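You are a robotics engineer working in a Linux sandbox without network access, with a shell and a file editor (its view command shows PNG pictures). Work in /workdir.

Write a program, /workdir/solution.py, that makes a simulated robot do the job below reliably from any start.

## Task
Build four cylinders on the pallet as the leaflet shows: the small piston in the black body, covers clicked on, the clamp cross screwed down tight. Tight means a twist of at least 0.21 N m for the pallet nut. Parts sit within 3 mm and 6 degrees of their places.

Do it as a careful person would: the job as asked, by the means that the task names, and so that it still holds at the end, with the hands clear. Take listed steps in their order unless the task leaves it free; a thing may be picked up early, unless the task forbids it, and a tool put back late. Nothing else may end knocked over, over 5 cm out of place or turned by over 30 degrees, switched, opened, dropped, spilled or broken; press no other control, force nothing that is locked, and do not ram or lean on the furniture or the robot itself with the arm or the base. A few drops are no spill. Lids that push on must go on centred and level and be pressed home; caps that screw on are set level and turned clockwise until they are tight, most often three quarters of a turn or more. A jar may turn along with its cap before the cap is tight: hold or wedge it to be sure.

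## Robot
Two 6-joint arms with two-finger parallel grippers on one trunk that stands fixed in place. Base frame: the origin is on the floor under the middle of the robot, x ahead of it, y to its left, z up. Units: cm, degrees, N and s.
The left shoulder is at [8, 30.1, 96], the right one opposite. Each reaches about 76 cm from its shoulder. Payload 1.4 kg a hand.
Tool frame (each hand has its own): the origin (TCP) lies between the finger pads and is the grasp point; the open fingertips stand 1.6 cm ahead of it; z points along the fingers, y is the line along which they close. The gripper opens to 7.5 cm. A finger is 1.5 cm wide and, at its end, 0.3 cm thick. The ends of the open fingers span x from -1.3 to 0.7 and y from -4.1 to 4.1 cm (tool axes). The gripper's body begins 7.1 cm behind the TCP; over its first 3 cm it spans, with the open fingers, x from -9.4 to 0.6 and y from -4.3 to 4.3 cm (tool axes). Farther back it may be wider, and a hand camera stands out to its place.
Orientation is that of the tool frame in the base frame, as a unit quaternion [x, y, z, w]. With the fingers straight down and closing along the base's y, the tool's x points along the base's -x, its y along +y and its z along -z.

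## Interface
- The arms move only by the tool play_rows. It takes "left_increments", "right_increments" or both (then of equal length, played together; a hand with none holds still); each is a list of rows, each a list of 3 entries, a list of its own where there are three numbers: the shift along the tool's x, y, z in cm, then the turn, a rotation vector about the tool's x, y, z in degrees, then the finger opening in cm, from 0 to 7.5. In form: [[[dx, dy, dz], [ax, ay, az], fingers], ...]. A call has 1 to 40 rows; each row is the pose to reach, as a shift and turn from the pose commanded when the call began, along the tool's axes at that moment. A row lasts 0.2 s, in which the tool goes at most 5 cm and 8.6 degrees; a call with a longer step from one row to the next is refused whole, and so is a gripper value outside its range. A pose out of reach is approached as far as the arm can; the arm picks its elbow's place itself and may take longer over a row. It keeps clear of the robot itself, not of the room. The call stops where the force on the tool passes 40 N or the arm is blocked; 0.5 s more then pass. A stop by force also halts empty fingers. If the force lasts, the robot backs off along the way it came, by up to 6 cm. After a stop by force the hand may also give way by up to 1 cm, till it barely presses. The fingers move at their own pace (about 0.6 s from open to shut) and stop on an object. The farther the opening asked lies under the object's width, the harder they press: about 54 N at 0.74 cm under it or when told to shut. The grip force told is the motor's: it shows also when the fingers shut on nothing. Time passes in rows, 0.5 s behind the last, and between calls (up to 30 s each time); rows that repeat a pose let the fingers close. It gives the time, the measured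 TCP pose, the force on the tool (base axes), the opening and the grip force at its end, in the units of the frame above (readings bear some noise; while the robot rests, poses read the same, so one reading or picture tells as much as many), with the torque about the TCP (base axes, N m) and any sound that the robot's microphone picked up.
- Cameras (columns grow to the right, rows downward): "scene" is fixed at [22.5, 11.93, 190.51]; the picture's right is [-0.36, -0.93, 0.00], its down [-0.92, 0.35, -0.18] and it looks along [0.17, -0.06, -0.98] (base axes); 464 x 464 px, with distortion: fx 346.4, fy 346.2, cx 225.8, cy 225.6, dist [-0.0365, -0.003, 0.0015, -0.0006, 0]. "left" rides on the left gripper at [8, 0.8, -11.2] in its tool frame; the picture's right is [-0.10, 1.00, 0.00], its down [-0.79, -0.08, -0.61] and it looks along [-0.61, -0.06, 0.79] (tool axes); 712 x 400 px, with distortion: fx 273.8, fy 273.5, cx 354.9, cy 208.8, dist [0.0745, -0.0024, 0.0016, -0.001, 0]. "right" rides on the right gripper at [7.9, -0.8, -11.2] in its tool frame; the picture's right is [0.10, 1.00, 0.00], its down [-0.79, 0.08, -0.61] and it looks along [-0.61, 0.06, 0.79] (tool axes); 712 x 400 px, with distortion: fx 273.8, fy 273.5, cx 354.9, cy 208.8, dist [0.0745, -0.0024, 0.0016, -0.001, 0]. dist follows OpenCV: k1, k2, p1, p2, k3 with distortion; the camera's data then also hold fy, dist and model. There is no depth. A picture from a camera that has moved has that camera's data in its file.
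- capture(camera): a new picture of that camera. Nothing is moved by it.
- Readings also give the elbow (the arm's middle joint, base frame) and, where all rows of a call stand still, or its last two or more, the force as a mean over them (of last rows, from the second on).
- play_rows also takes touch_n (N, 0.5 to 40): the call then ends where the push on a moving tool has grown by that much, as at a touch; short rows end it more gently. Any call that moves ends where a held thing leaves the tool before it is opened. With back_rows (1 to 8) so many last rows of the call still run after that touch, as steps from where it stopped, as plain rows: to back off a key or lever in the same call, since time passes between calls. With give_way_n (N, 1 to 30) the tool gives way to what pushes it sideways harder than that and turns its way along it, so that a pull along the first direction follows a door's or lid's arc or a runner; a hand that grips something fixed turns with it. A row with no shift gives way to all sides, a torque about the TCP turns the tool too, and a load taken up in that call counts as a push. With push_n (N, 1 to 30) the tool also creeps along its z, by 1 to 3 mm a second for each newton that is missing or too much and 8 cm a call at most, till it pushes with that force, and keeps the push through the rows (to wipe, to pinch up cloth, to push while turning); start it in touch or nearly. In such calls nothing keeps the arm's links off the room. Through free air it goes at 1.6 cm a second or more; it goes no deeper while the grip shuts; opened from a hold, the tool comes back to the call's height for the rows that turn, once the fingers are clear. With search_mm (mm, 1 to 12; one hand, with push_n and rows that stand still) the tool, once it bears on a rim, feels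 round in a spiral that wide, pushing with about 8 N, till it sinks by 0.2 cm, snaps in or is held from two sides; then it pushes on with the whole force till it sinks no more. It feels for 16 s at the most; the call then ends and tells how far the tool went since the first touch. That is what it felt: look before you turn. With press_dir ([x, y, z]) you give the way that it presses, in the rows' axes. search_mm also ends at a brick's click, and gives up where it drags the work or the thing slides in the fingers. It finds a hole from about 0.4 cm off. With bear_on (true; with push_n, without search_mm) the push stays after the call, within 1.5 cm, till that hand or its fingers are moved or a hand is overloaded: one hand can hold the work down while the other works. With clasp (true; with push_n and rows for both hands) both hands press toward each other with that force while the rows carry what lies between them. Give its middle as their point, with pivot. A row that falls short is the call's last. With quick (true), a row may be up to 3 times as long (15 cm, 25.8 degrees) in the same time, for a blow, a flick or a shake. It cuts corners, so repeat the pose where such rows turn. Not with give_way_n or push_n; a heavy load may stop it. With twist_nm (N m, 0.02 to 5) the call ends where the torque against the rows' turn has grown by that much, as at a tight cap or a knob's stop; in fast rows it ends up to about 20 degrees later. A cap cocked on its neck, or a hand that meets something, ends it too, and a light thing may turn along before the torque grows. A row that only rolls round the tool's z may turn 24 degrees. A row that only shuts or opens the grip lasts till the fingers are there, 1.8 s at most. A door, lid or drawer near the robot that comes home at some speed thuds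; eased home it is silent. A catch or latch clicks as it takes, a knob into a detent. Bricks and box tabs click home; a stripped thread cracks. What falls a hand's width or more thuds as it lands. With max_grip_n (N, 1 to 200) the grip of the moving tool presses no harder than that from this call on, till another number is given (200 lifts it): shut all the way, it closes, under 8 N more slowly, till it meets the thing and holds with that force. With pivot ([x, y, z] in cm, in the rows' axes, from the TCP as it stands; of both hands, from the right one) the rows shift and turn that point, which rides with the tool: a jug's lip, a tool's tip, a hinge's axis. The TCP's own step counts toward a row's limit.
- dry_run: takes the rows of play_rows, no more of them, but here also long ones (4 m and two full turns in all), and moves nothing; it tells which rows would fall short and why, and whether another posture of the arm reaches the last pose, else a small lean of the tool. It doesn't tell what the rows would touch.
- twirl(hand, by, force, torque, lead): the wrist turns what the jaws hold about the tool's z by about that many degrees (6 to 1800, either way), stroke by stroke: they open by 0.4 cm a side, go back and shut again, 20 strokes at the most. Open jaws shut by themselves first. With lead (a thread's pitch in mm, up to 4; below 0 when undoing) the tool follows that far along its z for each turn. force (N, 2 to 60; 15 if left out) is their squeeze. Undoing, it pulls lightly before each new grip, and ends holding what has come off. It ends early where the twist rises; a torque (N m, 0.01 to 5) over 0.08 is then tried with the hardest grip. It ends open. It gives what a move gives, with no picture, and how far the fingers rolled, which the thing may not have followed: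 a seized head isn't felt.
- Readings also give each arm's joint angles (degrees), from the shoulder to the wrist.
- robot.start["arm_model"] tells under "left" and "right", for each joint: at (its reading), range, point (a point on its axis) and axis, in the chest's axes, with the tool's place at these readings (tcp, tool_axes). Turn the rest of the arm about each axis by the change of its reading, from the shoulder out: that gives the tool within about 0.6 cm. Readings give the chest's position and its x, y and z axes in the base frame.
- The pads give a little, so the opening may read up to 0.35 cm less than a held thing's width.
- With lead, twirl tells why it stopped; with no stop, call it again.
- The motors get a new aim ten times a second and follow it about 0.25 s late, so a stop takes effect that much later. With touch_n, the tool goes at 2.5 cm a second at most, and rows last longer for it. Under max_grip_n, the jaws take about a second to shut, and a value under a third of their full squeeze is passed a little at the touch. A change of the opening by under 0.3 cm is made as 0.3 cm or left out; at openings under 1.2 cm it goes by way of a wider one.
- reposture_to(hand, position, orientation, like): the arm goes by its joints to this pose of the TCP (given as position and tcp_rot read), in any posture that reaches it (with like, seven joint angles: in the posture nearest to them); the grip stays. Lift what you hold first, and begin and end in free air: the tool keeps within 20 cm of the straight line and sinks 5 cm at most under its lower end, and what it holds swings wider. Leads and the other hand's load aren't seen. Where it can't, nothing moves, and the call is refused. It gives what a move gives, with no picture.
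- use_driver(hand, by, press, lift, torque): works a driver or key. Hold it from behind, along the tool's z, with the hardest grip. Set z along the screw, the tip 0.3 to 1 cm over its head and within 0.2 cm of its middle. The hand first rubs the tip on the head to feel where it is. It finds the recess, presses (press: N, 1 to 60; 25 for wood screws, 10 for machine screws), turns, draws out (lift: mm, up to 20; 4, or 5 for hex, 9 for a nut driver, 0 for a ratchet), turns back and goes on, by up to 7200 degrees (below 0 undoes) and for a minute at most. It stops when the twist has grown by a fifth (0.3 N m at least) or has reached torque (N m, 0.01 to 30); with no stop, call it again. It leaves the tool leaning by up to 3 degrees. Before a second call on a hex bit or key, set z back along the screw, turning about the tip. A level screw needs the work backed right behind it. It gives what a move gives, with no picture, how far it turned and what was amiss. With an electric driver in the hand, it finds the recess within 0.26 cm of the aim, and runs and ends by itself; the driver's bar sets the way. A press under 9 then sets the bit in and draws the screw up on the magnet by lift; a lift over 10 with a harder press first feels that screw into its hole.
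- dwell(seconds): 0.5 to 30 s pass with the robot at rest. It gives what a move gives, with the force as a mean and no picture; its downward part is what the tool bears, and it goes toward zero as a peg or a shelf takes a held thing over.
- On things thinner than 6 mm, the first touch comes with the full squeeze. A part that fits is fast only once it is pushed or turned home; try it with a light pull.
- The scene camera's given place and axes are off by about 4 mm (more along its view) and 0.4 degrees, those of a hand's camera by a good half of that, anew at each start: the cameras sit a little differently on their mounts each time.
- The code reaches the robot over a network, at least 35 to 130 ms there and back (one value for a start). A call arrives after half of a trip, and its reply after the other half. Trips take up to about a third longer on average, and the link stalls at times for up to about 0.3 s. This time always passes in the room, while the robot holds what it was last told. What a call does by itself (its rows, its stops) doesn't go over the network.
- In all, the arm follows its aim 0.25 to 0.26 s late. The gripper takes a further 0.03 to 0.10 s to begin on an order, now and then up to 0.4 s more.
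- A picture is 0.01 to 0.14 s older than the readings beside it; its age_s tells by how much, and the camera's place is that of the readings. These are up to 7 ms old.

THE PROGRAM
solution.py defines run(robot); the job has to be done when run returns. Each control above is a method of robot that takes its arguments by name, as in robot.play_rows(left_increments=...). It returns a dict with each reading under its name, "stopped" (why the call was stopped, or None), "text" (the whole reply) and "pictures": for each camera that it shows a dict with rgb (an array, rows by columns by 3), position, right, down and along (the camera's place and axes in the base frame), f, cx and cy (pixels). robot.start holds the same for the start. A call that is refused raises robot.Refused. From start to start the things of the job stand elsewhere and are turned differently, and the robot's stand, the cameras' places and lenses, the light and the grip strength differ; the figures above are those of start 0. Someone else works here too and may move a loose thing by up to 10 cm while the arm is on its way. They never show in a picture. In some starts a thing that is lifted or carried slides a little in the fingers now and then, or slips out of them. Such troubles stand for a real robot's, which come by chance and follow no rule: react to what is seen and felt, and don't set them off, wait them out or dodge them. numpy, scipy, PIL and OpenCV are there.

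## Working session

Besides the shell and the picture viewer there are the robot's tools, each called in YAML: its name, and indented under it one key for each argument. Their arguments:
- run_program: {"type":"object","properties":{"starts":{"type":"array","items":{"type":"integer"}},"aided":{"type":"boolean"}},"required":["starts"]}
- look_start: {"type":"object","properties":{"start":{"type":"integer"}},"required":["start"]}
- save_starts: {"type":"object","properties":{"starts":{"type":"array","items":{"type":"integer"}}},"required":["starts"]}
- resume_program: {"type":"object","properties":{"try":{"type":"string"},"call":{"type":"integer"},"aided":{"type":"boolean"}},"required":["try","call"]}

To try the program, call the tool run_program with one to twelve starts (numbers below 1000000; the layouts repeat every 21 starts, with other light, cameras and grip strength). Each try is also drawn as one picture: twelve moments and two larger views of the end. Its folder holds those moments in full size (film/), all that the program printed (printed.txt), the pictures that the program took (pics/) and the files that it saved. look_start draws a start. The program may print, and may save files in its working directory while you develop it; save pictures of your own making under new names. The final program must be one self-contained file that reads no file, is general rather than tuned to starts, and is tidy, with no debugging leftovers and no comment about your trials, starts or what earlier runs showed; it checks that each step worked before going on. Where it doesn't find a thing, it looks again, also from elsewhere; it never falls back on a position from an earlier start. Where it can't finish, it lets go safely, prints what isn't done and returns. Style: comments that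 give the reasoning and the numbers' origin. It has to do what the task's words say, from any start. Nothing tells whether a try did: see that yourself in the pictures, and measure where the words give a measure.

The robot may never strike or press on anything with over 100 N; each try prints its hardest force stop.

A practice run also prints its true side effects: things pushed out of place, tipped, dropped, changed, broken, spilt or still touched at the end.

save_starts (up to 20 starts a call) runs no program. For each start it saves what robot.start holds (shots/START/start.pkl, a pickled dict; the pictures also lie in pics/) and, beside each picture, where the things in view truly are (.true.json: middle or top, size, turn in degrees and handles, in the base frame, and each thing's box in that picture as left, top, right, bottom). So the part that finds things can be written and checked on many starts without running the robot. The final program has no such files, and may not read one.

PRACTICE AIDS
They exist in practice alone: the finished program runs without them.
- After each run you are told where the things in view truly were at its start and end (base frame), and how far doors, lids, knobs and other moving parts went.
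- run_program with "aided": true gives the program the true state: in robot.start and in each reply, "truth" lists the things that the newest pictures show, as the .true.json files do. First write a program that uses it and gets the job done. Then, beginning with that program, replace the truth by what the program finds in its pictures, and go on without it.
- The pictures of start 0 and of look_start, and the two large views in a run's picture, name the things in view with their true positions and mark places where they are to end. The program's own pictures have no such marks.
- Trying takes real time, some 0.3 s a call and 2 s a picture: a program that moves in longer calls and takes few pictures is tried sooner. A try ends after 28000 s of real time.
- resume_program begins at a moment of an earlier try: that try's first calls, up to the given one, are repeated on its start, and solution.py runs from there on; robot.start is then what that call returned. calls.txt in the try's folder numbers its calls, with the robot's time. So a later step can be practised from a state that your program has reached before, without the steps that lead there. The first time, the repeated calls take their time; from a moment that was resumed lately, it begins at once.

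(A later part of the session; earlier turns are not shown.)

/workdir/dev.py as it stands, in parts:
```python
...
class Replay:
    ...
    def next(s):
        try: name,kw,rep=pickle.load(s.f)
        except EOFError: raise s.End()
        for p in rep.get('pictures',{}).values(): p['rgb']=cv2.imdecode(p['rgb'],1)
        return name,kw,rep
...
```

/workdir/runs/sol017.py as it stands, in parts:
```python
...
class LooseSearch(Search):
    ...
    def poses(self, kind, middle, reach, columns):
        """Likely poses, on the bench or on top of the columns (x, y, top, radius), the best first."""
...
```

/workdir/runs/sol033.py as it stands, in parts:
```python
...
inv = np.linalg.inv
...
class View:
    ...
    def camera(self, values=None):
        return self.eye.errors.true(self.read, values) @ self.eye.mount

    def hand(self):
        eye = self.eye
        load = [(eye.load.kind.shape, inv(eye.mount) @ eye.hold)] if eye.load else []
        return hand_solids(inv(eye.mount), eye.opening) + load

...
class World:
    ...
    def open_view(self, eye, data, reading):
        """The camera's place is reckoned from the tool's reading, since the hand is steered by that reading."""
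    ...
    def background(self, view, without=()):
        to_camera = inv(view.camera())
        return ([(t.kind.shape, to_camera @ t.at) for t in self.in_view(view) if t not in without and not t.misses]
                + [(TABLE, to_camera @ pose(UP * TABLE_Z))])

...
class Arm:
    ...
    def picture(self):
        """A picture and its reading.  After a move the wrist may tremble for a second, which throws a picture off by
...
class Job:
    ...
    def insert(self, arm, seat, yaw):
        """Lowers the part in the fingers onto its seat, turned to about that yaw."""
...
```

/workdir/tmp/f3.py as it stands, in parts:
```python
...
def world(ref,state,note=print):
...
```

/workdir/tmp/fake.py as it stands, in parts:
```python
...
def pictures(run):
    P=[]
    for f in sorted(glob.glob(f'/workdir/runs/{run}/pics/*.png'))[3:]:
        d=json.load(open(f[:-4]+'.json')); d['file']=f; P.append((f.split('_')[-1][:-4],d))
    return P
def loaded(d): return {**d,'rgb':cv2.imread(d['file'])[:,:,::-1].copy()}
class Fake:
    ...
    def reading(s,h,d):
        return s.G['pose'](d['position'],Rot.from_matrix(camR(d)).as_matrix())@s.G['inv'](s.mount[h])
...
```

run_program:
  starts: [2128,2118]
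  aided: true

```text
start 2128: the program ran to its end; ended at 931 s after 767 calls; force stops 0; side effects: none; picture: runs/033_start2128/film.png
truly, at the start (base frame, cm): cylinder pallet middle [56.6, 42.2, 78.0], turned -127.0 degrees; cylinder body middle [31.7, 29.3, 75.6], turned 3.0 degrees; large piston middle [59.5, 18.9, 76.3], turned 126.0 degrees; return spring middle [34.1, -29.1, 74.8], turned 52.0 degrees; cylinder body middle [34.4, 2.1, 75.6], turned -156.0 degrees; small piston middle [35.7, -22.1, 76.3], turned -52.0 degrees; return spring middle [38.7, 10.2, 74.8], turned 67.0 degrees; cylinder body middle [40.7, 34.7, 75.6], turned -87.0 degrees; large piston middle [38.9, -6.4, 76.3], turned 121.0 degrees; return spring middle [51.5, -24.9, 74.8], turned -20.0 degrees; cylinder body middle [42.9, 23.2, 75.6], turned -78.0 degrees; large piston middle [49.1, -17.6, 76.3], turned 101.0 degrees; return spring middle [29.2, -17.3, 74.8], turned 170.0 degrees; clamp cross middle [58.6, -12.2, 75.1], turned 164.0 degrees; cylinder cover middle [42.0, 45.9, 74.7], turned -47.0 degrees; cylinder cover middle [30.0, 22.8, 74.7], turned 149.0 degrees
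truly, at the end (base frame, cm): cylinder pallet middle [51.5, 7.0, 79.0], turned -90.0 degrees; cylinder body middle [48.0, 3.6, 77.4], turned 53.0 degrees; large piston middle [48.2, 10.3, 78.5], turned 109.0 degrees; cylinder body middle [54.9, 3.6, 77.4], turned -143.0 degrees; cylinder body middle [48.2, 10.3, 77.4], turned -123.0 degrees; large piston middle [55.0, 10.4, 78.5], turned 150.0 degrees; cylinder body middle [55.0, 10.3, 77.4], turned -59.0 degrees; large piston middle [48.0, 3.6, 78.5], turned 125.0 degrees; clamp cross middle [51.5, 6.9, 81.1], turned -180.0 degrees; cylinder cover middle [55.0, 10.3, 79.2], turned -73.0 degrees; cylinder cover middle [48.0, 3.6, 79.2], turned 124.0 degrees; cylinder cover middle [54.9, 3.6, 79.2], turned 4.0 degrees; cylinder cover middle [48.2, 10.3, 79.2], turned -51.0 degrees; pallet nut middle [51.5, 7.0, 83.5], turned -10.0 degrees; yellow patch lead middle [34.0, 68.0, 74.3]; green patch lead middle [42.2, 68.0, 74.3]
The four cylinders are built: 4 clicks were heard, and the nut took 0.43 N m.
real 1008 cpu 93

start 2118: the program ran to its end; ended at 957 s after 769 calls; force stops 0; side effects: none; picture: runs/033_start2118/film.png
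truly, at the start (base frame, cm): cylinder pallet middle [53.3, 28.3, 78.0], turned 91.0 degrees; cylinder body middle [40.1, 22.7, 75.6], turned 18.0 degrees; large piston middle [36.9, -10.5, 76.3], turned -7.0 degrees; return spring middle [35.5, 15.3, 74.8], turned 138.0 degrees; cylinder body middle [62.0, 12.6, 75.6], turned 41.0 degrees; small piston middle [38.6, 8.4, 76.3], turned -74.0 degrees; return spring middle [48.6, -10.3, 74.8], turned -3.0 degrees; cylinder body middle [61.1, 44.9, 75.6], turned -112.0 degrees; large piston middle [48.6, -6.2, 76.3], turned 21.0 degrees; return spring middle [33.9, -4.7, 74.8], turned -106.0 degrees; cylinder body middle [34.8, 39.5, 75.6], turned -164.0 degrees; large piston middle [56.7, -9.8, 76.3], turned -116.0 degrees; return spring middle [39.5, -27.2, 74.8], turned -111.0 degrees; clamp cross middle [57.8, -25.1, 75.1], turned -19.0 degrees; cylinder cover middle [33.0, -17.0, 74.7], turned 165.0 degrees; cylinder cover middle [46.1, -23.6, 74.7], turned -38.0 degrees
truly, at the end (base frame, cm): cylinder pallet middle [51.5, 7.0, 79.0], turned -90.0 degrees; cylinder body middle [48.1, 3.7, 77.4], turned 28.0 degrees; large piston middle [54.9, 10.4, 78.5], turned 28.0 degrees; cylinder body middle [54.9, 3.6, 77.4], turned 19.0 degrees; small piston middle [54.8, 3.6, 78.5], turned -69.0 degrees; cylinder body middle [48.1, 10.5, 77.4], turned -151.0 degrees; large piston middle [48.2, 10.5, 78.5], turned 36.0 degrees; cylinder body middle [54.9, 10.4, 77.4], turned -165.0 degrees; large piston middle [48.1, 3.7, 78.5], turned -97.0 degrees; clamp cross middle [51.5, 7.0, 81.1], turned -1.0 degrees; cylinder cover middle [54.9, 10.4, 79.2], turned -135.0 degrees; cylinder cover middle [48.1, 3.7, 79.2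], turned -8.0 degrees; cylinder cover middle [54.9, 3.6, 79.2], turned -7.0 degrees; cylinder cover middle [48.1, 10.5, 79.2], turned 41.0 degrees; pallet nut middle [51.5, 7.0, 83.5], turned 101.0 degrees; yellow patch lead middle [34.0, 68.0, 74.3]
The four cylinders are built: 4 clicks were heard, and the nut took 0.42 N m.
real 1066 cpu 86
```

```bash
cd /workdir && sed -n '36,68p;187,300p;332,379p' src/s60_world.py; grep -n "silver" runs/033_start2128/printed.txt | cut -c1-220 | head -40
```

```text
    def __init__(self, picture, eye, read):
        self.picture, self.eye, self.read = picture, eye, read
        self.poses, self.shares, self.counts = {}, {}, {}

    def camera(self, values=None):
        return self.eye.errors.true(self.read, values) @ self.eye.mount

    def hand(self):
        eye = self.eye
        load = [(eye.load.kind.shape, inv(eye.mount) @ eye.hold)] if eye.load else []
        return hand_solids(inv(eye.mount), eye.opening) + load

    def shows(self, thing):
        return self.shares.get(thing, 0) >= least_share(thing.kind) and self.counts[thing] >= 4

    def astray(self, fixed):
        """Whether things are well in view, and yet none of them fits.
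        With fixed, only those count that can't have moved."""
        seen = [t for t, count in self.counts.items() if count > 30 and t is not self.eye.load
                and (t.placed and t.kind in (BASE, PALLET, CROSS) or not fixed)]
        return bool(seen) and not any(self.shows(t) for t in seen)


def least_share(kind):
    """The share of its edges that a thing shows where it truly is.  Bare metal shows fewer."""
    return 0.45 if kind in (SPRING, BODIES[SILVER], *PISTONS) else 0.55


def convincing(kind, share, count):
    """Whether a fit is good enough to tell a part that wasn't known to be there."""
    return share >= least_share(kind) + 0.2 and count >= (6 if kind is SPRING else 12)


    def fit(self, view, things, scatter):
        """Fits the things to the view.  Returns the fit, and its unknowns' slopes and covariance."""
        eye, camera = view.eye, view.camera()
        to_camera, values = inv(camera), eye.errors.values
        slopes = np.zeros((6 + 6 * len(things), len(self.doubt)))
        for k, e in enumerate(np.eye(len(values))):
            slopes[:6, eye.slot + k] = step_of(inv(view.camera(values + 0.01 * e)) @ camera) * 100
        for i, thing in enumerate(things):
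            slopes[6 + 6 * i:12 + 6 * i, thing.slot:thing.slot + 6] = block_diag(thing.at[:3, :3].T, thing.at[:3, :3].T)
        spread = [[0.02] * 3 + [0.04] * 3] + [scatter.get(t, self.scatter(t)) for t in things]
        doubt = slopes @ self.doubt @ slopes.T + np.diag(np.concatenate(spread) ** 2)
        solids = [(t.kind.sunk if t.placed else t.kind.shape, to_camera @ t.at) for t in things]
        # The first search along each edge reaches over two standard deviations of where the things show.
        shifts = [np.sqrt(np.trace(doubt[:3, :3]) + np.trace(doubt[6 + 6 * i:9 + 6 * i, 6 + 6 * i:9 + 6 * i]))
                  / norm(at[:3, 3]) for i, (_, at) in enumerate(solids)]
        pixels = 1.2 * view.picture.focal[0] * (max(shifts, default=0) + np.radians(np.sqrt(np.trace(doubt[3:6, 3:6]))))
        reaches = [r for r in (13, 8, 5) if r < 1.6 * pixels] + [4, 2]
        search = int(min(pixels, 40)) if pixels > 8 else 0
        fit = Fit(view.picture, solids, doubt, self.background(view, things), view.hand(), reaches, search)
        return fit, slopes, doubt

    def fit_load(self, view):
        """Finds where the part sits in the fingers.  Its place on the bench told its distance from the camera better
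        than its size does, so that is kept unless the picture shows that it has slid."""
        eye = view.eye
        loose, firm = eye.hold_doubt(self.LOOSE), eye.hold_doubt(self.FIRM)
        down = inv(view.camera())[:3, :3] @ -UP
        fit = None
        # A part slides the way its weight pulls it, by up to a centimetre at a time, and may turn meanwhile; its axis
        # stays midway between the fingers.  Such a fit is believed only where it shows clearly more edges.  A spring
        # shows too few for that, and each of its turns looks like its end.
        slides = np.arange(0, 1.4 if eye.girth == eye.load.kind.width else 2.8, 0.45)
        yaws = sorted(range(-20, 21, 4), key=abs) if eye.load.kind.period else (0,)
        guesses = [(slide, yaw, (5, 3, 2) if slide else (8, 5, 3, 2)) for yaw in yaws for slide in slides]
        for slide, yaw, reaches in [(0, 0, (4, 2))] + guesses:
            if yaw and needed > 0.8:
                break
            first = moved(inv(eye.mount) @ eye.taken @ upright(0, 0, 0, yaw), slide * down)
            other = Fit(view.picture, [(eye.load.kind.close_up, first)], block_diag(1e-6 * np.eye(6), loose),
                        self.background(view), hand_solids(inv(eye.mount), eye.opening), reaches)
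            centred = abs(carry(eye.mount @ other.poses[0], np.outer((0, 3), UP))[:, 1]).max() < 0.3
            if fit is None:
                fit, start, needed = other, eye.taken, max(other.shares[0] + 0.08, 0.65)
            elif centred and other.shares[0] > needed and other.counts[0] > 32:
                fit, start, needed = other, eye.mount @ first, other.shares[0]
            if needed > 0.95 or eye.load.kind is SPRING:
                break
        view.shares[eye.load], view.counts[eye.load] = fit.shares[0], fit.counts[0]
        view.load_fit = fit  # dev
        if not view.shows(eye.load):
            return
        own = inv(fit.doubt[6:, 6:])
        noise = inv(own - 0.999 * inv(loose))
        seen = noise @ own @ fit.state[6:]
        noise += np.diag(self.scatter(eye.load) ** 2)
        surprise = seen @ np.linalg.solve(firm + noise, seen)
        slid = surprise > 16 and fit.shares[0] > 0.65 and fit.counts[0] > 32 or not np.allclose(start, eye.taken)
        doubt = loose if slid else firm
        eye.hold = start @ step_pose(doubt @ np.linalg.solve(doubt + noise, seen))
        note("    hold", "share %.2f/%d" % (fit.shares[0], fit.counts[0]), "surprise %.1f" % surprise, "loose", fit.state[6:], "used", step_of(inv(eye.taken) @ eye.hold))
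        if slid:
            eye.taken = eye.hold

    def learn(self, view, scatter=None):
        """Fits all that the view should show, and takes what fits into the filter."""
        eye = view.eye
        if eye.load:
            self.fit_load(view)
        # A spring inside its body shows too little of itself.
        things = tried = [t for t in self.in_view(view) if not (t.placed and t.kind is SPRING)]
        for _ in range(3):
            if not things:
                break
            fit, slopes, doubt = self.fit(view, things, scatter or {})
            for thing, share, count in zip(things, fit.shares, fit.counts):
                view.shares[thing], view.counts[thing] = share, count
            # A thing that doesn't fit has been moved, or is hidden by something unknown; it mustn't pull the rest.
            wrong = [t for t in things if view.counts[t] >= 4 and not view.shows(t)]
            if not wrong:
                self.update(view, things, fit, slopes, doubt)
                break
            things = [t for t in things if t not in wrong]
        for thing in tried:
            if view.counts[thing] >= 4:
                thing.misses = 0 if view.shows(thing) or thing.placed else thing.misses + 1
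            if view.shows(thing) and not thing.placed:
                self.judge_shades(view, thing)

    def shade(self, view, at, radius, heights):
        """How bright an upright round wall looks against the wood: a list of one number, or of none if it is hidden."""
        camera = view.camera()
        facing = np.degrees(np.arctan2(*carry(inv(at), camera[:3, 3])[1::-1]))
        wall = np.concatenate([ring(radius, z, 7, facing - 55, facing + 55) for z in heights])
        points = carry(inv(camera) @ at, wall)
        pixels = view.picture.project(points)
        depth = cast(self.background(view) + view.hand(), points / points[:, 2:])[0]
        seen = view.picture.inside(pixels) & (depth > points[:, 2] - 0.3)
        if seen.sum() < 6:
            return []
        return [np.median(view.picture.sample(view.picture.rgb, pixels[seen, None]).sum(-1)) / COLOUR[WOOD].sum()]

    def judge_shades(self, view, thing):
        """Black or silver: that tells two bodies apart, and the pallet's ends.  All views have a say."""
        if thing.kind in (BODIES[BLACK], BODIES[SILVER]):
            thing.shades += self.shade(view, thing.at, 1.98, (1.2, 2.4))
            if thing.shades:
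                thing.kind = BODIES[BLACK if np.median(thing.shades) < BLACK_WALL else SILVER]
        elif thing.kind is PALLET:
            thing.shades += [(shade - BLACK_RING) * (1 if stuff == SILVER else -1)
                             for spot, stuff in NESTS if stuff != RED
                             for shade in self.shade(view, thing.at @ pose((*spot, 0)), 2.45, (1.1, 1.3))]
            if sum(thing.shades) < 0:
                thing.at, thing.shades = thing.at @ upright(0, 0, 0, 180), [-shade for shade in thing.shades]

    def confirm(self, view, kind, at, without=()):
        """Fits one part by itself near a pose.  Returns the share of its edges found, their number and its pose."""
        camera = view.camera()
        to_camera = inv(camera)
        room = self.background(view, without)
        # While the arm's errors are little known, the bench top's height and slope in the picture are so too.
        own = slice(view.eye.slot, view.eye.slot + 6)
        loose = np.sqrt(np.diag(self.doubt)[own] / Errors.SPREAD[:6] ** 2)[3:5].max()
        spread = np.r_[[0.01] * 6, 0.5, 0.5, 0.05 + 1.5 * loose, [0.2 + 4 * loose] * 2, 5.0 if kind.period else 0.01]
        doubt = np.diag(spread ** 2)
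        tries = []
        for yaw in (0, 180) if kind.period == 360 else (0,):
            fit = Fit(view.picture, [(kind.shape, to_camera @ at @ upright(0, 0, 0, yaw))], doubt, room, view.hand(),
                      reaches=(13, 8, 5, 3, 2) if kind.period else (4, 3, 2))
            tries.append((fit.shares[0], fit.counts[0], camera @ fit.poses[0]))
        return max(tries, key=lambda found: found[0])

    def discover(self, view, kinds):
        """Adds the unknown standing parts of these kinds that the view shows, and forgets those that are gone."""
        camera = view.camera()
        to_camera = inv(camera)
        search = Search(view.picture, camera, self.background(view)[:-1] + view.hand())
        for thing in [t for t in self.standing() if t.misses]:
            _, _, radius, top = thing.kind.columns[0]
            spots = carry(thing.at, ring(0.6 * radius, 0, 6))[:, :2]
            if all(search.wood_at(spots, height).all() for height in (0, top)):
                self.forget(thing)
        new = []
        for kind in kinds:
            for at, score in search.places(kind):
                shunned = any(norm(at[:2, 3] - place) < 3 for place in self.shunned(kind))
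                if shunned or score < (0.85 if kind is SPRING else 0.6):
                    continue
                share, count, at = self.confirm(view, kind, at)
                # What seems to stand inside a known thing is that thing, seen from elsewhere.
                apart = all(norm((t.at - at)[:2, 3]) > max(t.kind.columns[0, 2], kind.columns[0, 2]) + 0.7
                            for t in self.standing() if not t.misses)
                if convincing(kind, share, count) and apart:
                    new.append(self.add(kind, at))
                    self.put(new[-1], pose((*at[:2, 3], TABLE_Z), at[:3, :3]), 2.0 if kind is BASE else 0.4)
                    search.explain([(kind.shape, to_camera @ at)])
                    self.things = [t for t in self.things
                                   if not (t.misses and norm(t.at[:2, 3] - at[:2, 3]) < kind.width / 2 + 1)]
        note("looked for", [k.name for k in kinds] if len(kinds) < 9 else "all", "new", [(t.kind.name, t.at[:2, 3]) for t in new])
        near = norm(self.cells - camera[:2, 3], axis=-1) < 3.1 * (camera[2, 3] - TABLE_Z)
        self.bare[near] |= search.wood_at(self.cells[near])
        return new
```

```bash
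cd /workdir && ls runs/033_start2128; cat tmp/lg.sh; grep -h "silver" runs/033_start2128/*.txt | cut -c1-200 | head -30; echo; grep -h "silver" runs/033_start2118/*.txt | cut -c1-200 | head -20
```

```text
calls.txt
film
film.png
log.txt
look
pics
printed.txt
rec.pkl
solution.py
state
#!/bin/bash
awk -v a=$2 -v b=$3 '{n=substr($1,2)+0} n>=a && n<=b' /workdir/runs/$1/log.txt | sed -E 's/ +/ /g; s/\[ /[/g; s/ \]/]/g; s/([^0-9])0\.([0-9])/\1.\2/g' | cut -c1-${4:-150}
[46 33] looked for all new [('cover', array([60.35, 25.45])), ('cover', array([50.86, 21.85])), ('silver body', array([34.71,  2.01])), ('large piston', array([ 49.47, -17.69])), ('small piston', arra
[46 33] looked for all new [('red body', array([43.12, 23.19])), ('silver body', array([40.77, 34.59]))]
[46 33]     look shift [-0.18 -0.22  0.1 ] [-0.46  0.1  -0.05] basepl:0.97/50 largep:0.84/33 spring:0.92/8 cover:1.00/31 blackb:0.95/48 redbod:0.98/55 silver:0.58/26
[46 33]     look shift [-0.25  0.03 -0.07] [-0.24  0.05 -0.08] basepl:0.98/69 largep:0.81/33 cover:1.00/30 cover:0.91/32 redbod:0.92/50 silver:0.29/35 cover:0.93/45
[46 33] looked for all new [('pallet', array([56.74, 42.23])), ('silver body', array([40.91, 34.62]))]
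[132 116]     look shift [-0.01 -0.01  0.03] [-0.09  0.02 -0.07] basepl:0.98/179 clampc:0.99/95 largep:0.94/44 cover:0.96/24 cover:1.00/60 blackb:0.89/14 largep:1.00/5 spring:0.94/19 redbod:0.94/108 s
[139 121]     look shift [-0.01 -0.08 -0.05] [-0.    0.03 -0.09] basepl:0.98/133 clampc:0.97/83 largep:0.95/26 cover:1.00/12 cover:0.98/50 spring:0.79/23 redbod:0.87/133 silver:0.63/45 pallet:0.94/204
[144 125]     look shift [-0.01  0.02 -0.  ] [-0.05 -0.01  0.02] *redbod:0.90/87 basepl:0.99/128 clampc:0.99/92 largep:0.92/37 cover:1.00/38 blackb:0.99/14 spring:0.93/22 silver:0.66/46 pallet:0.96/27
[179 154]     look shift [-0.04 -0.07  0.04] [0.07 0.09 0.03] basepl:0.92/70 largep:0.96/25 largep:0.89/14 cover:0.97/29 blackb:0.95/3 redbod:0.95/6 cover:0.62/15 silver:0.49/56 cover:0.89/69 redbod:0
[186 159]     look shift [-0.01  0.02  0.01] [0.01 0.04 0.03] basepl:0.97/53 largep:1.00/4 largep:1.00/4 cover:0.97/29 silver:0.52/49 cover:0.91/54 redbod:0.86/133 pallet:0.59/21
[190 162]     look shift [ 0.01  0.02 -0.01] [0.01 0.01 0.05] *redbod:0.81/88 basepl:0.97/43 largep:0.88/28 cover:0.90/10 silver:0.44/59 cover:0.91/76 pallet:0.98/40
[190 162] looked for ['silver body'] new [('silver body', array([40.82, 34.66]))]
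[205 175] HOP silver body [40.82 34.66] left cost 0.0 tilt 20 yaw 10 Grip lean 0 to 0 [48.44 10.29 75.8 ] True
[208 180]     look shift [0.02 0.01 0.  ] [-0.01  0.03  0.07] basepl:0.98/75 largep:0.88/40 cover:0.94/49 redbod:0.93/29 cover:0.90/61 pallet:0.94/115 silver:0.45/70
[212 182]     look shift [-0.    0.03 -0.01] [-0.05 -0.07  0.1 ] basepl:0.92/71 largep:0.88/16 cover:0.91/58 redbod:0.71/18 cover:0.91/69 pallet:1.00/74 silver:0.72/85
[216 186] taken silver body width 3.9 off [0.15 0.07 0.94]
[219 187]     look shift [-0.02 -0.02  0.01] [ 0.    0.02 -0.01] *silver:0.87/55 basepl:0.93/74 largep:0.87/36 cover:0.96/56 redbod:0.82/23 cover:0.93/68 pallet:0.97/89
[222 191]     look shift [-0.02 -0.01 -0.  ] [ 0.03 -0.02  0.03] *silver:0.90/49 basepl:0.97/192 clampc:0.95/82 largep:0.76/37 largep:0.91/57 cover:0.98/50 cover:0.88/68 blackb:0.95/15 largep:0.73/38 
[226 193]     look shift [-0.03 -0.03  0.01] [-0.02  0.02 -0.03] *silver:0.92/48 basepl:0.98/197 clampc:0.96/69 largep:0.78/31 largep:0.91/57 cover:0.94/51 cover:0.84/74 blackb:0.67/13 largep:0.78/38 
[233 200]     look shift [ 0.02  0.02 -0.01] [-0.    0.    0.03] basepl:0.97/188 clampc:0.95/66 largep:0.77/38 largep:0.89/57 cover:0.94/49 cover:0.84/60 blackb:0.96/25 largep:0.87/38 redbod:0.96/29 n
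[233 200] stands silver body [-0.01  0.01  0.05] lean 0.8
[237 208]     look shift [ 0.11 -0.03 -0.08] [ 0.18  0.21 -0.09] basepl:0.93/106 clampc:0.97/64 largep:0.90/51 blackb:0.90/26 largep:0.95/49 smallp:0.97/73 spring:0.62/7 spring:1.00/11 redbod:1.00/18 
[241 210]     look shift [-0.05 -0.06  0.07] [ 0.05  0.   -0.06] basepl:0.94/88 clampc:0.98/56 largep:0.96/56 spring:0.80/30 blackb:0.82/16 largep:0.96/51 smallp:0.98/86 spring:0.84/31 spring:1.00/11 
[248 216]     look shift [-0.07  0.06 -0.04] [0.02 0.02 0.1 ] *smallp:0.90/65 basepl:0.97/105 clampc:1.00/3 largep:0.94/53 spring:0.89/29 blackb:0.99/24 largep:0.91/20 spring:0.89/29 spring:1.00/11 re
[251 220]     look shift [ 0.03 -0.14  0.02] [0.04 0.09 0.01] *smallp:0.89/63 basepl:0.96/98 clampc:0.80/20 largep:0.93/23 cover:1.00/39 cover:0.98/45 blackb:0.91/50 redbod:0.95/40 redbod:0.97/50 pall
[255 222]     look shift [-0.03  0.03  0.01] [0.02 0.03 0.03] *smallp:0.88/63 basepl:0.97/93 clampc:1.00/13 largep:1.00/21 cover:0.97/39 cover:1.00/47 blackb:0.87/53 redbod:0.98/44 cover:0.81/5 redbod
[263 230]     look shift [-0.07  0.05 -0.06] [-0.06 -0.    0.07] basepl:0.97/97 clampc:0.84/19 largep:0.95/19 cover:0.95/40 cover:0.98/47 blackb:0.81/65 smallp:0.91/34 redbod:0.98/43 cover:0.50/4 redb
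[274 248]     look shift [-0.   -0.03  0.02] [-0.07  0.   -0.05] *largep:0.83/118 basepl:0.95/132 clampc:0.98/168 largep:0.87/64 cover:0.95/40 blackb:0.81/45 largep:0.72/21 smallp:0.72/25 redbod:0.96/
[277 251]     look shift [ 0.01 -0.03 -0.01] [-0.01 -0.02 -0.03] *largep:0.75/111 basepl:0.94/142 clampc:0.97/156 largep:0.89/67 cover:0.89/58 blackb:0.87/47 largep:0.75/16 smallp:0.71/21 redbod:0.92/
[281 254]     look shift [-0.06 -0.03 -0.1 ] [ 0.05  0.09 -0.02] *largep:0.80/112 basepl:0.96/138 clampc:0.94/162 largep:0.84/65 cover:0.93/58 blackb:0.85/48 largep:0.78/18 smallp:0.71/24 redbod:0.93/

[43 33] looked for all new [('silver body', array([61.74, 44.47]))]
[43 33]     look shift [0.06 0.01 0.02] [-0.12  0.    0.01] basepl:0.94/94 blackb:0.97/49 pallet:0.94/419 silver:0.75/32
[49 47]     look shift [-0.05 -0.   -0.02] [-0.37  0.07  0.1 ] pallet:0.95/556 silver:0.83/13 cover:0.59/13 redbod:1.00/56
[55 52]     look shift [-0.03  0.05 -0.02] [-0.14  0.06  0.01] pallet:0.93/718 silver:1.00/7 redbod:0.99/62
[82 85]     look shift [-0.07 -0.06 -0.08] [-0.05  0.06 -0.02] basepl:0.97/44 blackb:0.95/32 pallet:0.92/24 redbod:1.00/54 silver:1.00/15 redbod:0.90/109
[93 96]     look shift [-0.04 -0.07  0.04] [-0.15 -0.06 -0.07] *redbod:0.83/79 basepl:0.99/133 pallet:0.91/515 silver:0.95/26
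[97 98]     look shift [-0.04 -0.03  0.02] [-0.06  0.08  0.01] *redbod:0.92/74 basepl:0.88/146 blackb:0.98/35 pallet:0.90/585 silver:0.95/24
[110 111]     look shift [ 0.04 -0.01 -0.  ] [ 0.03 -0.03 -0.01] basepl:0.97/135 blackb:0.97/63 pallet:0.92/492 silver:0.93/26 redbod:0.92/71
[153 150] HOP silver body [61.56 44.42] left cost 0.1 tilt 25 yaw 15 Grip lean 0 to 0 [47.69 10.26 75.8 ] True
[156 154]     look shift [0.   0.   0.03] [ 0.01 -0.02 -0.  ] silver:0.83/70
[161 157]     look shift [ 0.01 -0.02  0.01] [-0.  0.  0.] silver:0.86/86
[162 159] taken silver body width 3.89 off [0.3  0.06 0.91]
[165 160]     look shift [0. 0. 0.] [ 0. -0. -0.] *silver:0.92/60
[168 165]     look shift [ 0.01  0.01 -0.  ] [0.03 0.05 0.04] *silver:0.88/57 basepl:0.97/208 cover:0.83/34 blackb:0.99/10 largep:0.85/40 largep:0.89/54 clampc:1.00/95 spring:0.95/14 pallet:0.91/456 r
[172 167]     look shift [0.03 0.08 0.01] [-0.05 -0.    0.07] *silver:0.90/52 basepl:0.98/219 cover:0.89/28 blackb:0.87/10 largep:0.91/40 largep:0.89/53 clampc:0.98/93 spring:0.84/14 pallet:0.91/454 s
[180 174]     look shift [-0.02 -0.01 -0.02] [ 0.03  0.03 -0.05] basepl:0.97/195 cover:0.83/34 blackb:0.88/20 largep:0.89/38 largep:0.89/54 clampc:0.99/95 spring:0.95/14 pallet:0.92/520 silver:0.91/49
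[180 174] stands silver body [-0.02  0.07  0.03] lean 0.9
[183 177]     look shift [ 0.01 -0.04  0.02] [-0.01  0.04 -0.07] basepl:0.95/172 blackb:0.96/14 largep:0.98/31 largep:0.88/31 spring:0.94/10 pallet:0.76/233 redbod:0.92/110 smallp:0.98/58 spring:0.77/
[191 184]     look shift [-0.01 -0.01 -0.01] [ 0.01  0.01 -0.01] *redbod:0.83/87 basepl:0.96/109 blackb:0.77/9 largep:0.92/31 largep:0.90/28 spring:0.83/10 pallet:0.69/179 smallp:0.93/60 spring:0.91/2
[193 188]     look shift [0.05 0.08 0.03] [0.02 0.04 0.02] *redbod:0.85/81 basepl:0.96/212 largep:0.94/51 largep:0.88/69 clampc:1.00/87 spring:0.90/19 pallet:0.84/395 silver:0.93/53 redbod:0.99/30
```

```bash
cd /workdir && cat src/s40_fit.py | sed -n '1,215p'
```

```text
# ---------------------------------------------------------------- fitting solids to a picture


class Picture:
    """One camera picture, with its lens, and its colours scaled so that the bench top is WOOD."""

    def __init__(self, data, gain=None):
        self.focal, self.middle = np.array([data["f"], data["fy"]]), np.array([data["cx"], data["cy"]])
        self.lens = np.array(data["dist"], float)
        axes = np.array([data["right"], data["down"], data["along"]], float).T
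        self.read = pose(data["position"], Rotation.from_matrix(axes).as_matrix())
        self.raw = data["rgb"]
        self.height, self.width = self.raw.shape[:2]
        # The wood is by far the largest thing of its hue: red over green over blue, by moderate steps.
        r, g, b = (cv2.blur(self.raw, (3, 3))[::3, ::3].reshape(-1, 3) + 1.0).T
        wood = (r > 1.05 * g) & (r < 1.6 * g) & (g > 1.15 * b) & (g < 2.1 * b) & (r > 50)
        if wood.mean() > (0.02 if gain is None else 0.12):
            gain = COLOUR[WOOD] / [np.median(r[wood]), np.median(g[wood]), np.median(b[wood])]
        self.gain = np.ones(3, np.float32) if gain is None else np.float32(gain)
        self.expose(self.raw * self.gain)

    def expose(self, rgb):
        """A lens blurs light, not grey levels.
        Only in light (about their square) does a blurred edge stay in place."""
        self.light = cv2.GaussianBlur(rgb ** 2, (0, 0), 0.6)
        self.rgb = np.sqrt(self.light)

    def project(self, points):
        x, y = np.moveaxis(points[..., :2] / np.maximum(points[..., 2:], 1e-3), -1, 0)
        k1, k2, p1, p2, _ = self.lens
        rr = x * x + y * y
        # Far outside the picture the lens polynomial folds back, so it is held at its value for r^2 = 4.
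        held = np.minimum(rr, 4.0)
        k = 1 + k1 * held + k2 * held * held
        near = rr < 4.0
        bent = np.stack([x * k + near * (2 * p1 * x * y + p2 * (rr + 2 * x * x)),
                         y * k + near * (p1 * (rr + 2 * y * y) + 2 * p2 * x * y)], -1)
        return bent * self.focal + self.middle

    def rays(self, pixels):
        pixels = np.asarray(pixels, float).reshape(-1, 2)
        rays = np.c_[(pixels - self.middle) / self.focal, np.ones(len(pixels))]
        for _ in range(5):
            rays[:, :2] += 0.85 * (pixels - self.project(rays)) / self.focal
        return rays

    def inside(self, pixels, margin=2):
        return ((pixels >= margin) & (pixels <= [self.width - 1 - margin, self.height - 1 - margin])).all(-1)

    def sample(self, image, pixels):
        flat = pixels.reshape(len(pixels), -1, 2).astype(np.float32)
        found = cv2.remap(image, flat[..., 0], flat[..., 1], cv2.INTER_CUBIC, borderMode=cv2.BORDER_REPLICATE)
        return found.reshape(pixels.shape[:-1] + image.shape[2:])

    def pull(self, points, normals):
        """How many pixels points move along their normals in the picture, per cm along the camera's axes."""
        here = self.project(points)
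        return np.stack([((self.project(points + 1e-3 * e) - here) * normals).sum(1) for e in np.eye(3)], 1) * 1e3


def drift(before, after):
    """By how many pixels the scene has moved between two pictures.  The fingers and their load move with the camera."""
    a, b = [cv2.GaussianBlur(cv2.cvtColor(data["rgb"], cv2.COLOR_RGB2GRAY), (0, 0), 1.0) for data in (before, after)]
    corners = cv2.goodFeaturesToTrack(a, 40, 0.05, 15, blockSize=11)
    if corners is None:
        return 0.0
    return float(np.percentile(norm(cv2.calcOpticalFlowPyrLK(a, b, corners, None)[0] - corners, axis=-1), 75))


def pixel_slopes(points, pull, frame):
    """The same for shifts and turns (degrees) of the points along and about the axes of frame."""
    return np.c_[pull @ frame[:3, :3], np.radians(np.cross(points - frame[:3, 3], pull) @ frame[:3, :3])]


def peaks(strength, steps):
    """Local maxima along each row, placed between the samples by a parabola: (places, heights), 0 high elsewhere."""
    before, at, after = strength[:, :-2], strength[:, 1:-1], strength[:, 2:]
    peak = (at >= before) & (at > after) & (before > 0) & (after > 0)
    shift = (steps[1] - steps[0]) / 2 * (after - before) / np.maximum(2 * at - before - after, 1e-6)
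    return steps[1:-1] + shift * peak, at * peak


class Edges:
    """The edges that the first `count` of things should show in a picture; poses are in the camera's frame."""

    def __init__(self, picture, things, count, gap=3.0, outline_only=False):
        self.picture = picture
        columns = []
        for i, (shape, at) in enumerate(things[:count]):
            points, along, number = shape.edges(-at[:3, 3] @ at[:3, :3], gap / picture.focal[0])
            columns.append((points, carry(at, points), along @ at[:3, :3].T, number, np.full(len(points), i)))
        own, points, along, number, owner = [np.concatenate(column) for column in zip(*columns)]
        pixels = picture.project(points)
        way = picture.project(points + 0.01 * along) - pixels
        normal = unit(np.c_[-way[:, 1], way[:, 0]])
        index = np.flatnonzero(picture.inside(pixels, 3) & (points[:, 2] > 2))
        depth = cast(things, points[index] / points[index, 2:])[0]
        index = index[depth > points[index, 2] - 0.03]
        # What lies just to either side tells whether there is an edge at all, and between which colours.  A crease
        # within one colour is weak, and of use only where no change of colour lies within two pixels.
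        sides = picture.rays(np.concatenate([pixels[index] + k * normal[index] for k in (-0.25, 0.25, -2, 2)]))
        depth, stuff, facing, which = [np.array(np.split(column, 4)) for column in cast(things, sides)]
        change = stuff[0] != stuff[1]
        crease = ((facing[2] * facing[3]).sum(1) < 0.5) | (abs(depth[0] - depth[1]) > 0.8)
        crease &= ((facing[0] * facing[1]).sum(1) < 0.85) | (abs(depth[0] - depth[1]) > 0.8)
        keep = change | (crease & (stuff[2:] == stuff[0]).all(0) & (not outline_only))
        keep &= ~((stuff == FINGER) & (depth < points[index, 2] + 1.0)).any(0)
        stuff = stuff[:2]
        index, self.stuff, self.change = index[keep], stuff[:, keep], change[keep]
        self.own, self.points, self.number, self.owner = own[index], points[index], number[index], owner[index]
        self.pixels, self.normal = pixels[index], normal[index]
        step = COLOUR[self.stuff[1]] - COLOUR[self.stuff[0]]
        # Close under a part the white pallet lies in such deep shadow that it is the darker of the two.
        shaded = np.diff(COLOUR[self.stuff] * np.where(self.stuff == WHITE, 0.33, 1)[..., None], axis=0)[0]
        self.ways = unit(np.stack([step, np.where(norm(shaded, axis=1, keepdims=True) > 60, shaded, step)], 1))
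        # Bare metal mirrors its surroundings, and like colours differ by shading only: such edges have no known sign.
        metal = np.isin(self.stuff, METALS).any(0)
        self.signed = (norm(step, axis=1) > np.where(metal, 110, 35)) & (self.stuff != VOID).all(0)
        self.weight = np.where(self.signed, 1.0, np.where(self.change, 0.6, 0.3))

    def strength(self, slope):
        """How well colour slopes (edge, place, colour) agree with each edge."""
        size = norm(slope, axis=-1)
        along = (slope @ self.ways.transpose(0, 2, 1)).max(-1)
        return np.where(self.signed[:, None], size * np.clip(along / (size + 1e-6) / 0.7, 0, 1), size)

    def best_shift(self, reach):
        """The shift in the picture, up to reach pixels, that lays most of the edges on edges of the right kind."""
        step = 1 if reach <= 8 else 2
        rgb = cv2.GaussianBlur(self.picture.rgb, (0, 0), 0.6 * step)
        slopes = [cv2.Sobel(rgb, -1, dx, 1 - dx, scale=1 / 8) for dx in (1, 0)]
        span = np.arange(-(reach // step), reach // step + 1) * step
        shifts = np.stack(np.meshgrid(span, span), -1).reshape(-1, 2)
        shifts = shifts[norm(shifts, axis=1) <= reach]
        some = self.pick(np.flatnonzero(self.change)[::max(1, self.change.sum() // 250)])
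        u, v = np.moveaxis(np.rint(some.pixels).astype(int)[:, None] + shifts, -1, 0)
        u, v = u.clip(0, self.picture.width - 1), v.clip(0, self.picture.height - 1)
        across = slopes[0][v, u] * some.normal[:, :1, None] + slopes[1][v, u] * some.normal[:, 1:, None]
        along = slopes[1][v, u] * some.normal[:, :1, None] - slopes[0][v, u] * some.normal[:, 1:, None]
        s = np.maximum(some.strength(across) - 0.7 * norm(along, axis=-1), 0)
        score = some.weight @ (s / (s + 8.0)) * (1 - 0.15 * (norm(shifts, axis=1) / reach) ** 2)
        return shifts[score.argmax()].astype(float)

    def pick(self, index):
        out = copy.copy(self)
        for name, value in vars(self).items():
            if name != "picture":
                setattr(out, name, value[:, index] if name == "stuff" else value[index])
        return out

    def candidates(self, reach, shift):
        """Along each edge's normal: places (pixels from the edge) where the colour changes fastest, and how fast,
        in grey levels per pixel."""
        steps = np.arange(-reach - 1, reach + 1.01, 0.5)
        along = self.normal[:, ::-1] * [1, -1]
        line = (self.pixels + shift)[:, None] + steps[:, None] * self.normal[:, None]
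        light = sum(self.picture.sample(self.picture.light, line + k * along[:, None]) for k in (-1.2, 0, 1.2))
        light = light.clip(1) / 3
        slope = (light[:, 2:] - light[:, :-2]) / (2 * np.sqrt(light.mean(1, keepdims=True)))
        place, strength = peaks(self.strength(slope) * self.picture.inside(line[:, 1:-1], 1), steps[1:-1])
        return place + (self.normal @ shift)[:, None], strength


class Fit:
    """Moves things (in the camera's frame) till their edges lie on the picture's.

    The unknowns are steps of six numbers: one of the whole room against the camera, then one of each thing in its
    own frame; `doubt` is their covariance.  `room` moves with the things and `hand` with the camera; these two only
    hide things or give them a background.
    """

    def __init__(self, picture, things, doubt, room=(), hand=(), reaches=(4, 2), search=0):
        count = len(things)
        prior = inv(doubt)
        self.state, self.doubt = np.zeros(len(prior)), doubt
        self.poses, motion = [at for _, at in things], np.eye(4)
        self.shares, self.counts, self.edges = np.zeros(count), np.zeros(count), None
        for stage, reach in enumerate(reaches):
            scene = [(shape, at) for (shape, _), at in zip(things, self.poses)]
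            scene += [(shape, motion @ at) for shape, at in room] + list(hand)
            edges = Edges(picture, scene, count, gap=4.0 if reach > 4 else 3.0, outline_only=reach > 4)
            if edges.change.sum() < 6:
                return
            shift = edges.best_shift(search) if search and stage == 0 else np.zeros(2)
            place, strength = edges.candidates(reach, shift)
            # Grain makes slopes of 2 or 3 grey levels; of two edges near each other the stronger is liked better.
            firm, liking = strength ** 2 / (strength ** 2 + 5.0 ** 2), strength / (strength + 15.0)
            rows, offset = np.arange(len(place)), edges.normal @ shift
            points, here = edges.points, np.zeros(len(place))
            for width in np.geomspace(0.7 * reach, max(0.5, 0.2 * reach), 5):
                j = (liking * np.exp(-0.5 * ((place - offset[:, None]) / (1.5 * width)) ** 2)).argmax(1)
                aim = place[rows, j]
                weight = edges.weight * firm[rows, j] / (1 + ((aim - offset) / width) ** 2) ** 2
                pull = picture.pull(points, edges.normal)
                slopes = np.zeros((len(points), len(prior)))
                slopes[:, :6] = pixel_slopes(points, pull, motion)
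                for i, at in enumerate(self.poses):
                    own = edges.owner == i
                    slopes[own, 6 + 6 * i:12 + 6 * i] = pixel_slopes(points[own], pull[own], at)
                information = slopes.T @ (slopes * weight[:, None]) + prior
                self.state += np.linalg.solve(information, slopes.T @ (weight * (aim - here)) - prior @ self.state)
                motion = step_pose(self.state[:6])
                self.poses = [motion @ at @ step_pose(self.state[6 + 6 * i:12 + 6 * i])
                              for i, (_, at) in enumerate(things)]
                stack = np.array(self.poses)[edges.owner]
                points = np.einsum("kij,kj->ki", stack[:, :3, :3], edges.own) + stack[:, :3, 3]
                offset = here = ((picture.project(points) - edges.pixels) * edges.normal).sum(1)
        self.edges, self.doubt = edges, inv(information)
        # An edge counts as found where a clear change of colour lies within a pixel of it.
        self.found = (abs(aim - here) < 1.0) & (strength[rows, j] > 4.0)
        worth = edges.weight * np.where(edges.change, 1.0, 0.5)
        self.counts = np.bincount(edges.owner, worth, count)
        self.shares = np.bincount(edges.owner, worth * self.found, count) / np.maximum(self.counts, 1e-6)
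```

```bash
cd /workdir && grep -n "COLOUR = " -A6 src/*.py | cut -c1-160; grep -n "^METALS" src/*.py; grep -n "def body_kind\|def body" -A16 src/s30_parts.py | cut -c1-170; ls runs/033_start2128/look | head -3;  ls runs/033_start2128/state | head -3; cat tmp/fake.py | head -60; echo ----; cat tmp/f3.py | head -40
```

```text
src/s20_shape.py:6:COLOUR = np.array([(90, 90, 95), (158, 128, 88), (62, 66, 74), (168, 165, 158), (135, 28, 38), (36, 35, 37),
src/s20_shape.py-7-                   (130, 128, 128), (45, 85, 150), (195, 70, 42), (175, 135, 30), (135, 90, 30), (120, 112, 108),
src/s20_shape.py-8-                   (45, 42, 40), (115, 108, 102), (42, 41, 40)], np.float32)
src/s20_shape.py-9-
src/s20_shape.py-10-
src/s20_shape.py-11-class Shape:
src/s20_shape.py-12-    """A solid made of turned profiles and convex blocks, in its own frame."""
src/s20_shape.py:4:METALS = (STEEL, COIL, SILVER)
0046.jpg
0049.jpg
0052.jpg
129.pkl
176.pkl
205.pkl
"""Replays the survey of a final-build run from its saved pictures."""
import sys,glob,json,pickle; sys.path.insert(0,'/workdir')
from dev import *
np.set_printoptions(suppress=True,precision=2,linewidth=200)
cv2.setNumThreads(1)
def pictures(run):
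    P=[]
    for f in sorted(glob.glob(f'/workdir/runs/{run}/pics/*.png'))[3:]:
        d=json.load(open(f[:-4]+'.json')); d['file']=f; P.append((f.split('_')[-1][:-4],d))
    return P
def loaded(d): return {**d,'rgb':cv2.imread(d['file'])[:,:,::-1].copy()}
class Fake:
    class Refused(Exception): pass
    def __init__(s,G,start,P):
        s.G,s.start,s.P,s.rep=G,start,list(P),dict(start,stopped=None,text='')
        s.mount={h:G['inv'](G['pose'](start[h+'_position'],Rot.from_quat(start[h+'_tcp_rot']).as_matrix()))@G['Picture'](start['pictures'][h]).read for h in('left','right')}
    def reading(s,h,d):
        return s.G['pose'](d['position'],Rot.from_matrix(camR(d)).as_matrix())@s.G['inv'](s.mount[h])
    def play_rows(s,**kw):
        h,d=s.P[0]; at=s.reading(h,d)
        s.rep.update({h+'_position':at[:3,3],h+'_tcp_rot':Rot.from_matrix(at[:3,:3]).as_quat()}); return s.rep
    def capture(s,camera):
        h,d=s.P.pop(0); assert h==camera; return {'pictures':{h:loaded(d)}}
def survey(run,ref,verbose=True):
    G=src({'note':(lambda *a: print(*[x for x in a if 1])) if verbose else (lambda *a:None)})
    r=Fake(G,Replay('/workdir/runs/'+ref).start,pictures(run)); job=G['Job'](r); job.survey(); return G,r,job
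if __name__=='__main__':
    G,r,job=survey(sys.argv[1],sys.argv[2],False)
    for t in job.world.things: print(t.kind.name,t.at[:2,3],t.misses,np.round(t.shades,2))
    hop=job.choose(G['Seat'](G['PALLET'],job.world.all_of(G['BASE'])[0],(0,0),1.0,2.51),0)
    print(hop.cost,hop.goal[:3,3],G['yaw_of'](hop.goal))
----
import sys; sys.path.insert(0,'/workdir/tmp')
from fake import *
def world(ref,state,note=print):
    G=src({'note':note})
    start=Replay('/workdir/runs/'+ref).start
    r=Fake(G,start,[]); job=G['Job'](r); w=job.world
    S=pickle.load(open(f'/workdir/runs/{ref}/state/{state}.pkl','rb')); w.doubt,w.bare,w.safe=S['doubt'],S['bare'],S['safe']
    KN={k.name:k for k in G['KINDS']}
    for d in S['things']:
        t=G['Thing'](KN[d['kind']],d['at'],d['slot']); vars(t).update({**d,'kind':t.kind}); w.things.append(t)
    for a,d in zip(job.arms,S['arms']):
        a.aim,a.opening,a.eye.mount,a.eye.given_mount,a.eye.gain,a.errors.values,a.errors.posture=[d[k] for k in 'aim opening mount given gain values posture'.split()]
    def view(run,n,opening=7.5,scatter=None):
        h,d=next((h,d) for h,d in pictures(run) if d['file'].split('/')[-1].startswith('%03d_'%n))
        arm=job.arms[h=='right']; arm.eye.opening=opening
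        v=w.open_view(arm.eye,loaded(d),r.reading(h,d)); w.learn(v,scatter); return v
    return G,job,w,view
```

```bash
cd /workdir && grep -n "BODIES" src/s30_parts.py | head; grep -n "^def .*bod" -A14 src/s30_parts.py | cut -c1-150; cat > tmp/g1.py <<'EOF'
import sys; sys.path.insert(0,'/workdir/tmp')
from f3 import *
G,job,w,view=world('033_start2128','176',lambda *a:None)
S=[t for t in w.things if t.kind.name=='silver body'][0]
print(S.at[:3,3])
tiles=[]
for n in (167,169,173,195,201,238,243,253,298,313):
    h,d=next((h,d) for h,d in pictures('032_start2128') if d['file'].split('/')[-1].startswith('%03d_'%n))
    arm=job.arms[0]; arm.eye.opening=5.6
    v=w.open_view(arm.eye,loaded(d),job.arms[0].robot.reading(h,d) if hasattr(job.arms[0],'robot') else None)
    cam=v.camera(); to=np.linalg.inv(cam)
    best=None
    for dx in (-1,0,1):
      for dy in (-1,0,1):
        at=S.at.copy(); at[:2,3]+=(dx*.7,dy*.7)
        f=G['Fit'](v.picture,[(S.kind.shape,to@at)],np.diag(np.r_[[0.01]*6,.5,.5,.2,1.5,1.5,.01]**2),w.background(v,[S]),v.hand(),(8,5,3,2))
        if f.edges is not None and (best is None or f.shares[0]>best.shares[0]): best=f
    f=best; e=f.edges
    st=np.sort(e.stuff,0)
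    print(n,'%.2f/%d'%(f.shares[0],f.counts[0]),(cam@f.poses[0])[:3,3],{(int(a),int(b)):'%d/%d'%(f.found[(st[0]==a)&(st[1]==b)].sum(),((st[0]==a)&(st[1]==b)).sum()) for a,b in set(map(tuple,st.T))})
    c=e.pixels.mean(0).astype(int); im=np.clip(v.picture.rgb*1.3,0,255).astype('uint8')
    im=cv2.resize(im[c[1]-55:c[1]+55,c[0]-55:c[0]+55],None,fx=3.5,fy=3.5,interpolation=cv2.INTER_CUBIC)
    for p,ok in zip(e.pixels,f.found):
        q=(p-c+55+.5)*3.5; cv2.circle(im,(int(q[0]),int(q[1])),1,(0,255,0) if ok else (255,0,0),-1)
    tiles.append(im[::-1,::-1])
cv2.imwrite('/workdir/tmp/a.png',np.vstack([np.hstack(tiles[:5]),np.hstack(tiles[5:])])[:,:,::-1])
EOF
python tmp/g1.py
```

```text
158:BODIES = {RED: make_body("red body", 2, RED, "red", "red", "red"),
189:KINDS = [BASE, PALLET, CROSS, COVER, *BODIES.values(), NUT, LARGE_PISTON, SMALL_PISTON, SPRING]
118:def make_body(name, count, stuff, top, wall, anywhere):
119-    bore = 0.995 if stuff == BLACK else 1.295
120-    shape = Shape().lathe(stuff, [(0, FOOT), (1.98, FOOT), (1.98, BODY_TOP), (1.61, BODY_TOP), (1.61, 2.72),
121-                                  (bore + 0.19, 2.72), (bore, 2.53), (bore, BORE_FLOOR), (0, BORE_FLOOR)])
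122-    beside = np.r_[ring(2.7, BODY_TOP, 2, 90), ring(2.7, 2.0, 2, 90)]
123-    kind = Kind(name, count, shape, [(0, 0, 2.0, 3.2)], (4.0, 1.1, 2.2), (3.3, BODY_TOP))
124-    kind.shows(near_side(2.7), (top, np.r_[ring(1.7, BODY_TOP, 10), ring(0.8, BODY_TOP, 3)]),
125-               (wall, ring(1.7, 0.8, 7, -70, 70)), ("not " + (top if stuff == SILVER else wall), beside))
126-    return kind.falls((0, 25, 55, 90, 180), 36, (anywhere, rings(1.75, 0.25, 1.6, 2.95)))
127-
128-
129-def make_piston(name, count, head, radius, rod, colours, *probes):
130-    shape = Shape().lathe(head, [(0, FOOT), (radius, FOOT), (radius, HEAD_TOP), (0, HEAD_TOP)])
131-    shape.lathe(rod, [(0.495, HEAD_TOP), (0.495, 4.46), (0.365, 4.6), (0, 4.6)])
132-    columns = [(0, 0, radius, HEAD_TOP), (0, 0, 0.5, 4.6)]
[40.61 34.37 74.  ]
167 0.76/69 [40.98 34.69 74.05] {(6, 6): '71/77', (1, 6): '71/97'}
169 0.73/70 [41.01 34.71 74.06] {(6, 6): '68/76', (1, 6): '68/98'}
173 0.88/70 [41.   34.8  73.98] {(6, 6): '74/91', (1, 6): '85/95'}
195 0.72/70 [40.18 33.1  74.04] {(6, 6): '69/75', (1, 6): '68/99'}
201 0.79/86 [40.19 33.13 74.02] {(6, 6): '69/96', (1, 6): '98/121'}
238 0.26/53 [39.67 33.67 73.94] {(6, 6): '21/78', (1, 6): '18/70'}
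243 0.28/72 [39.78 33.7  73.98] {(6, 6): '24/94', (1, 6): '28/98'}
253 0.33/73 [39.67 33.7  74.03] {(6, 6): '26/97', (1, 6): '34/98'}
298 0.26/68 [39.96 33.4  73.99] {(6, 6): '29/90', (1, 6): '22/92'}
313 0.28/71 [39.82 33.69 73.96] {(6, 6): '21/95', (1, 6): '28/96'}
```

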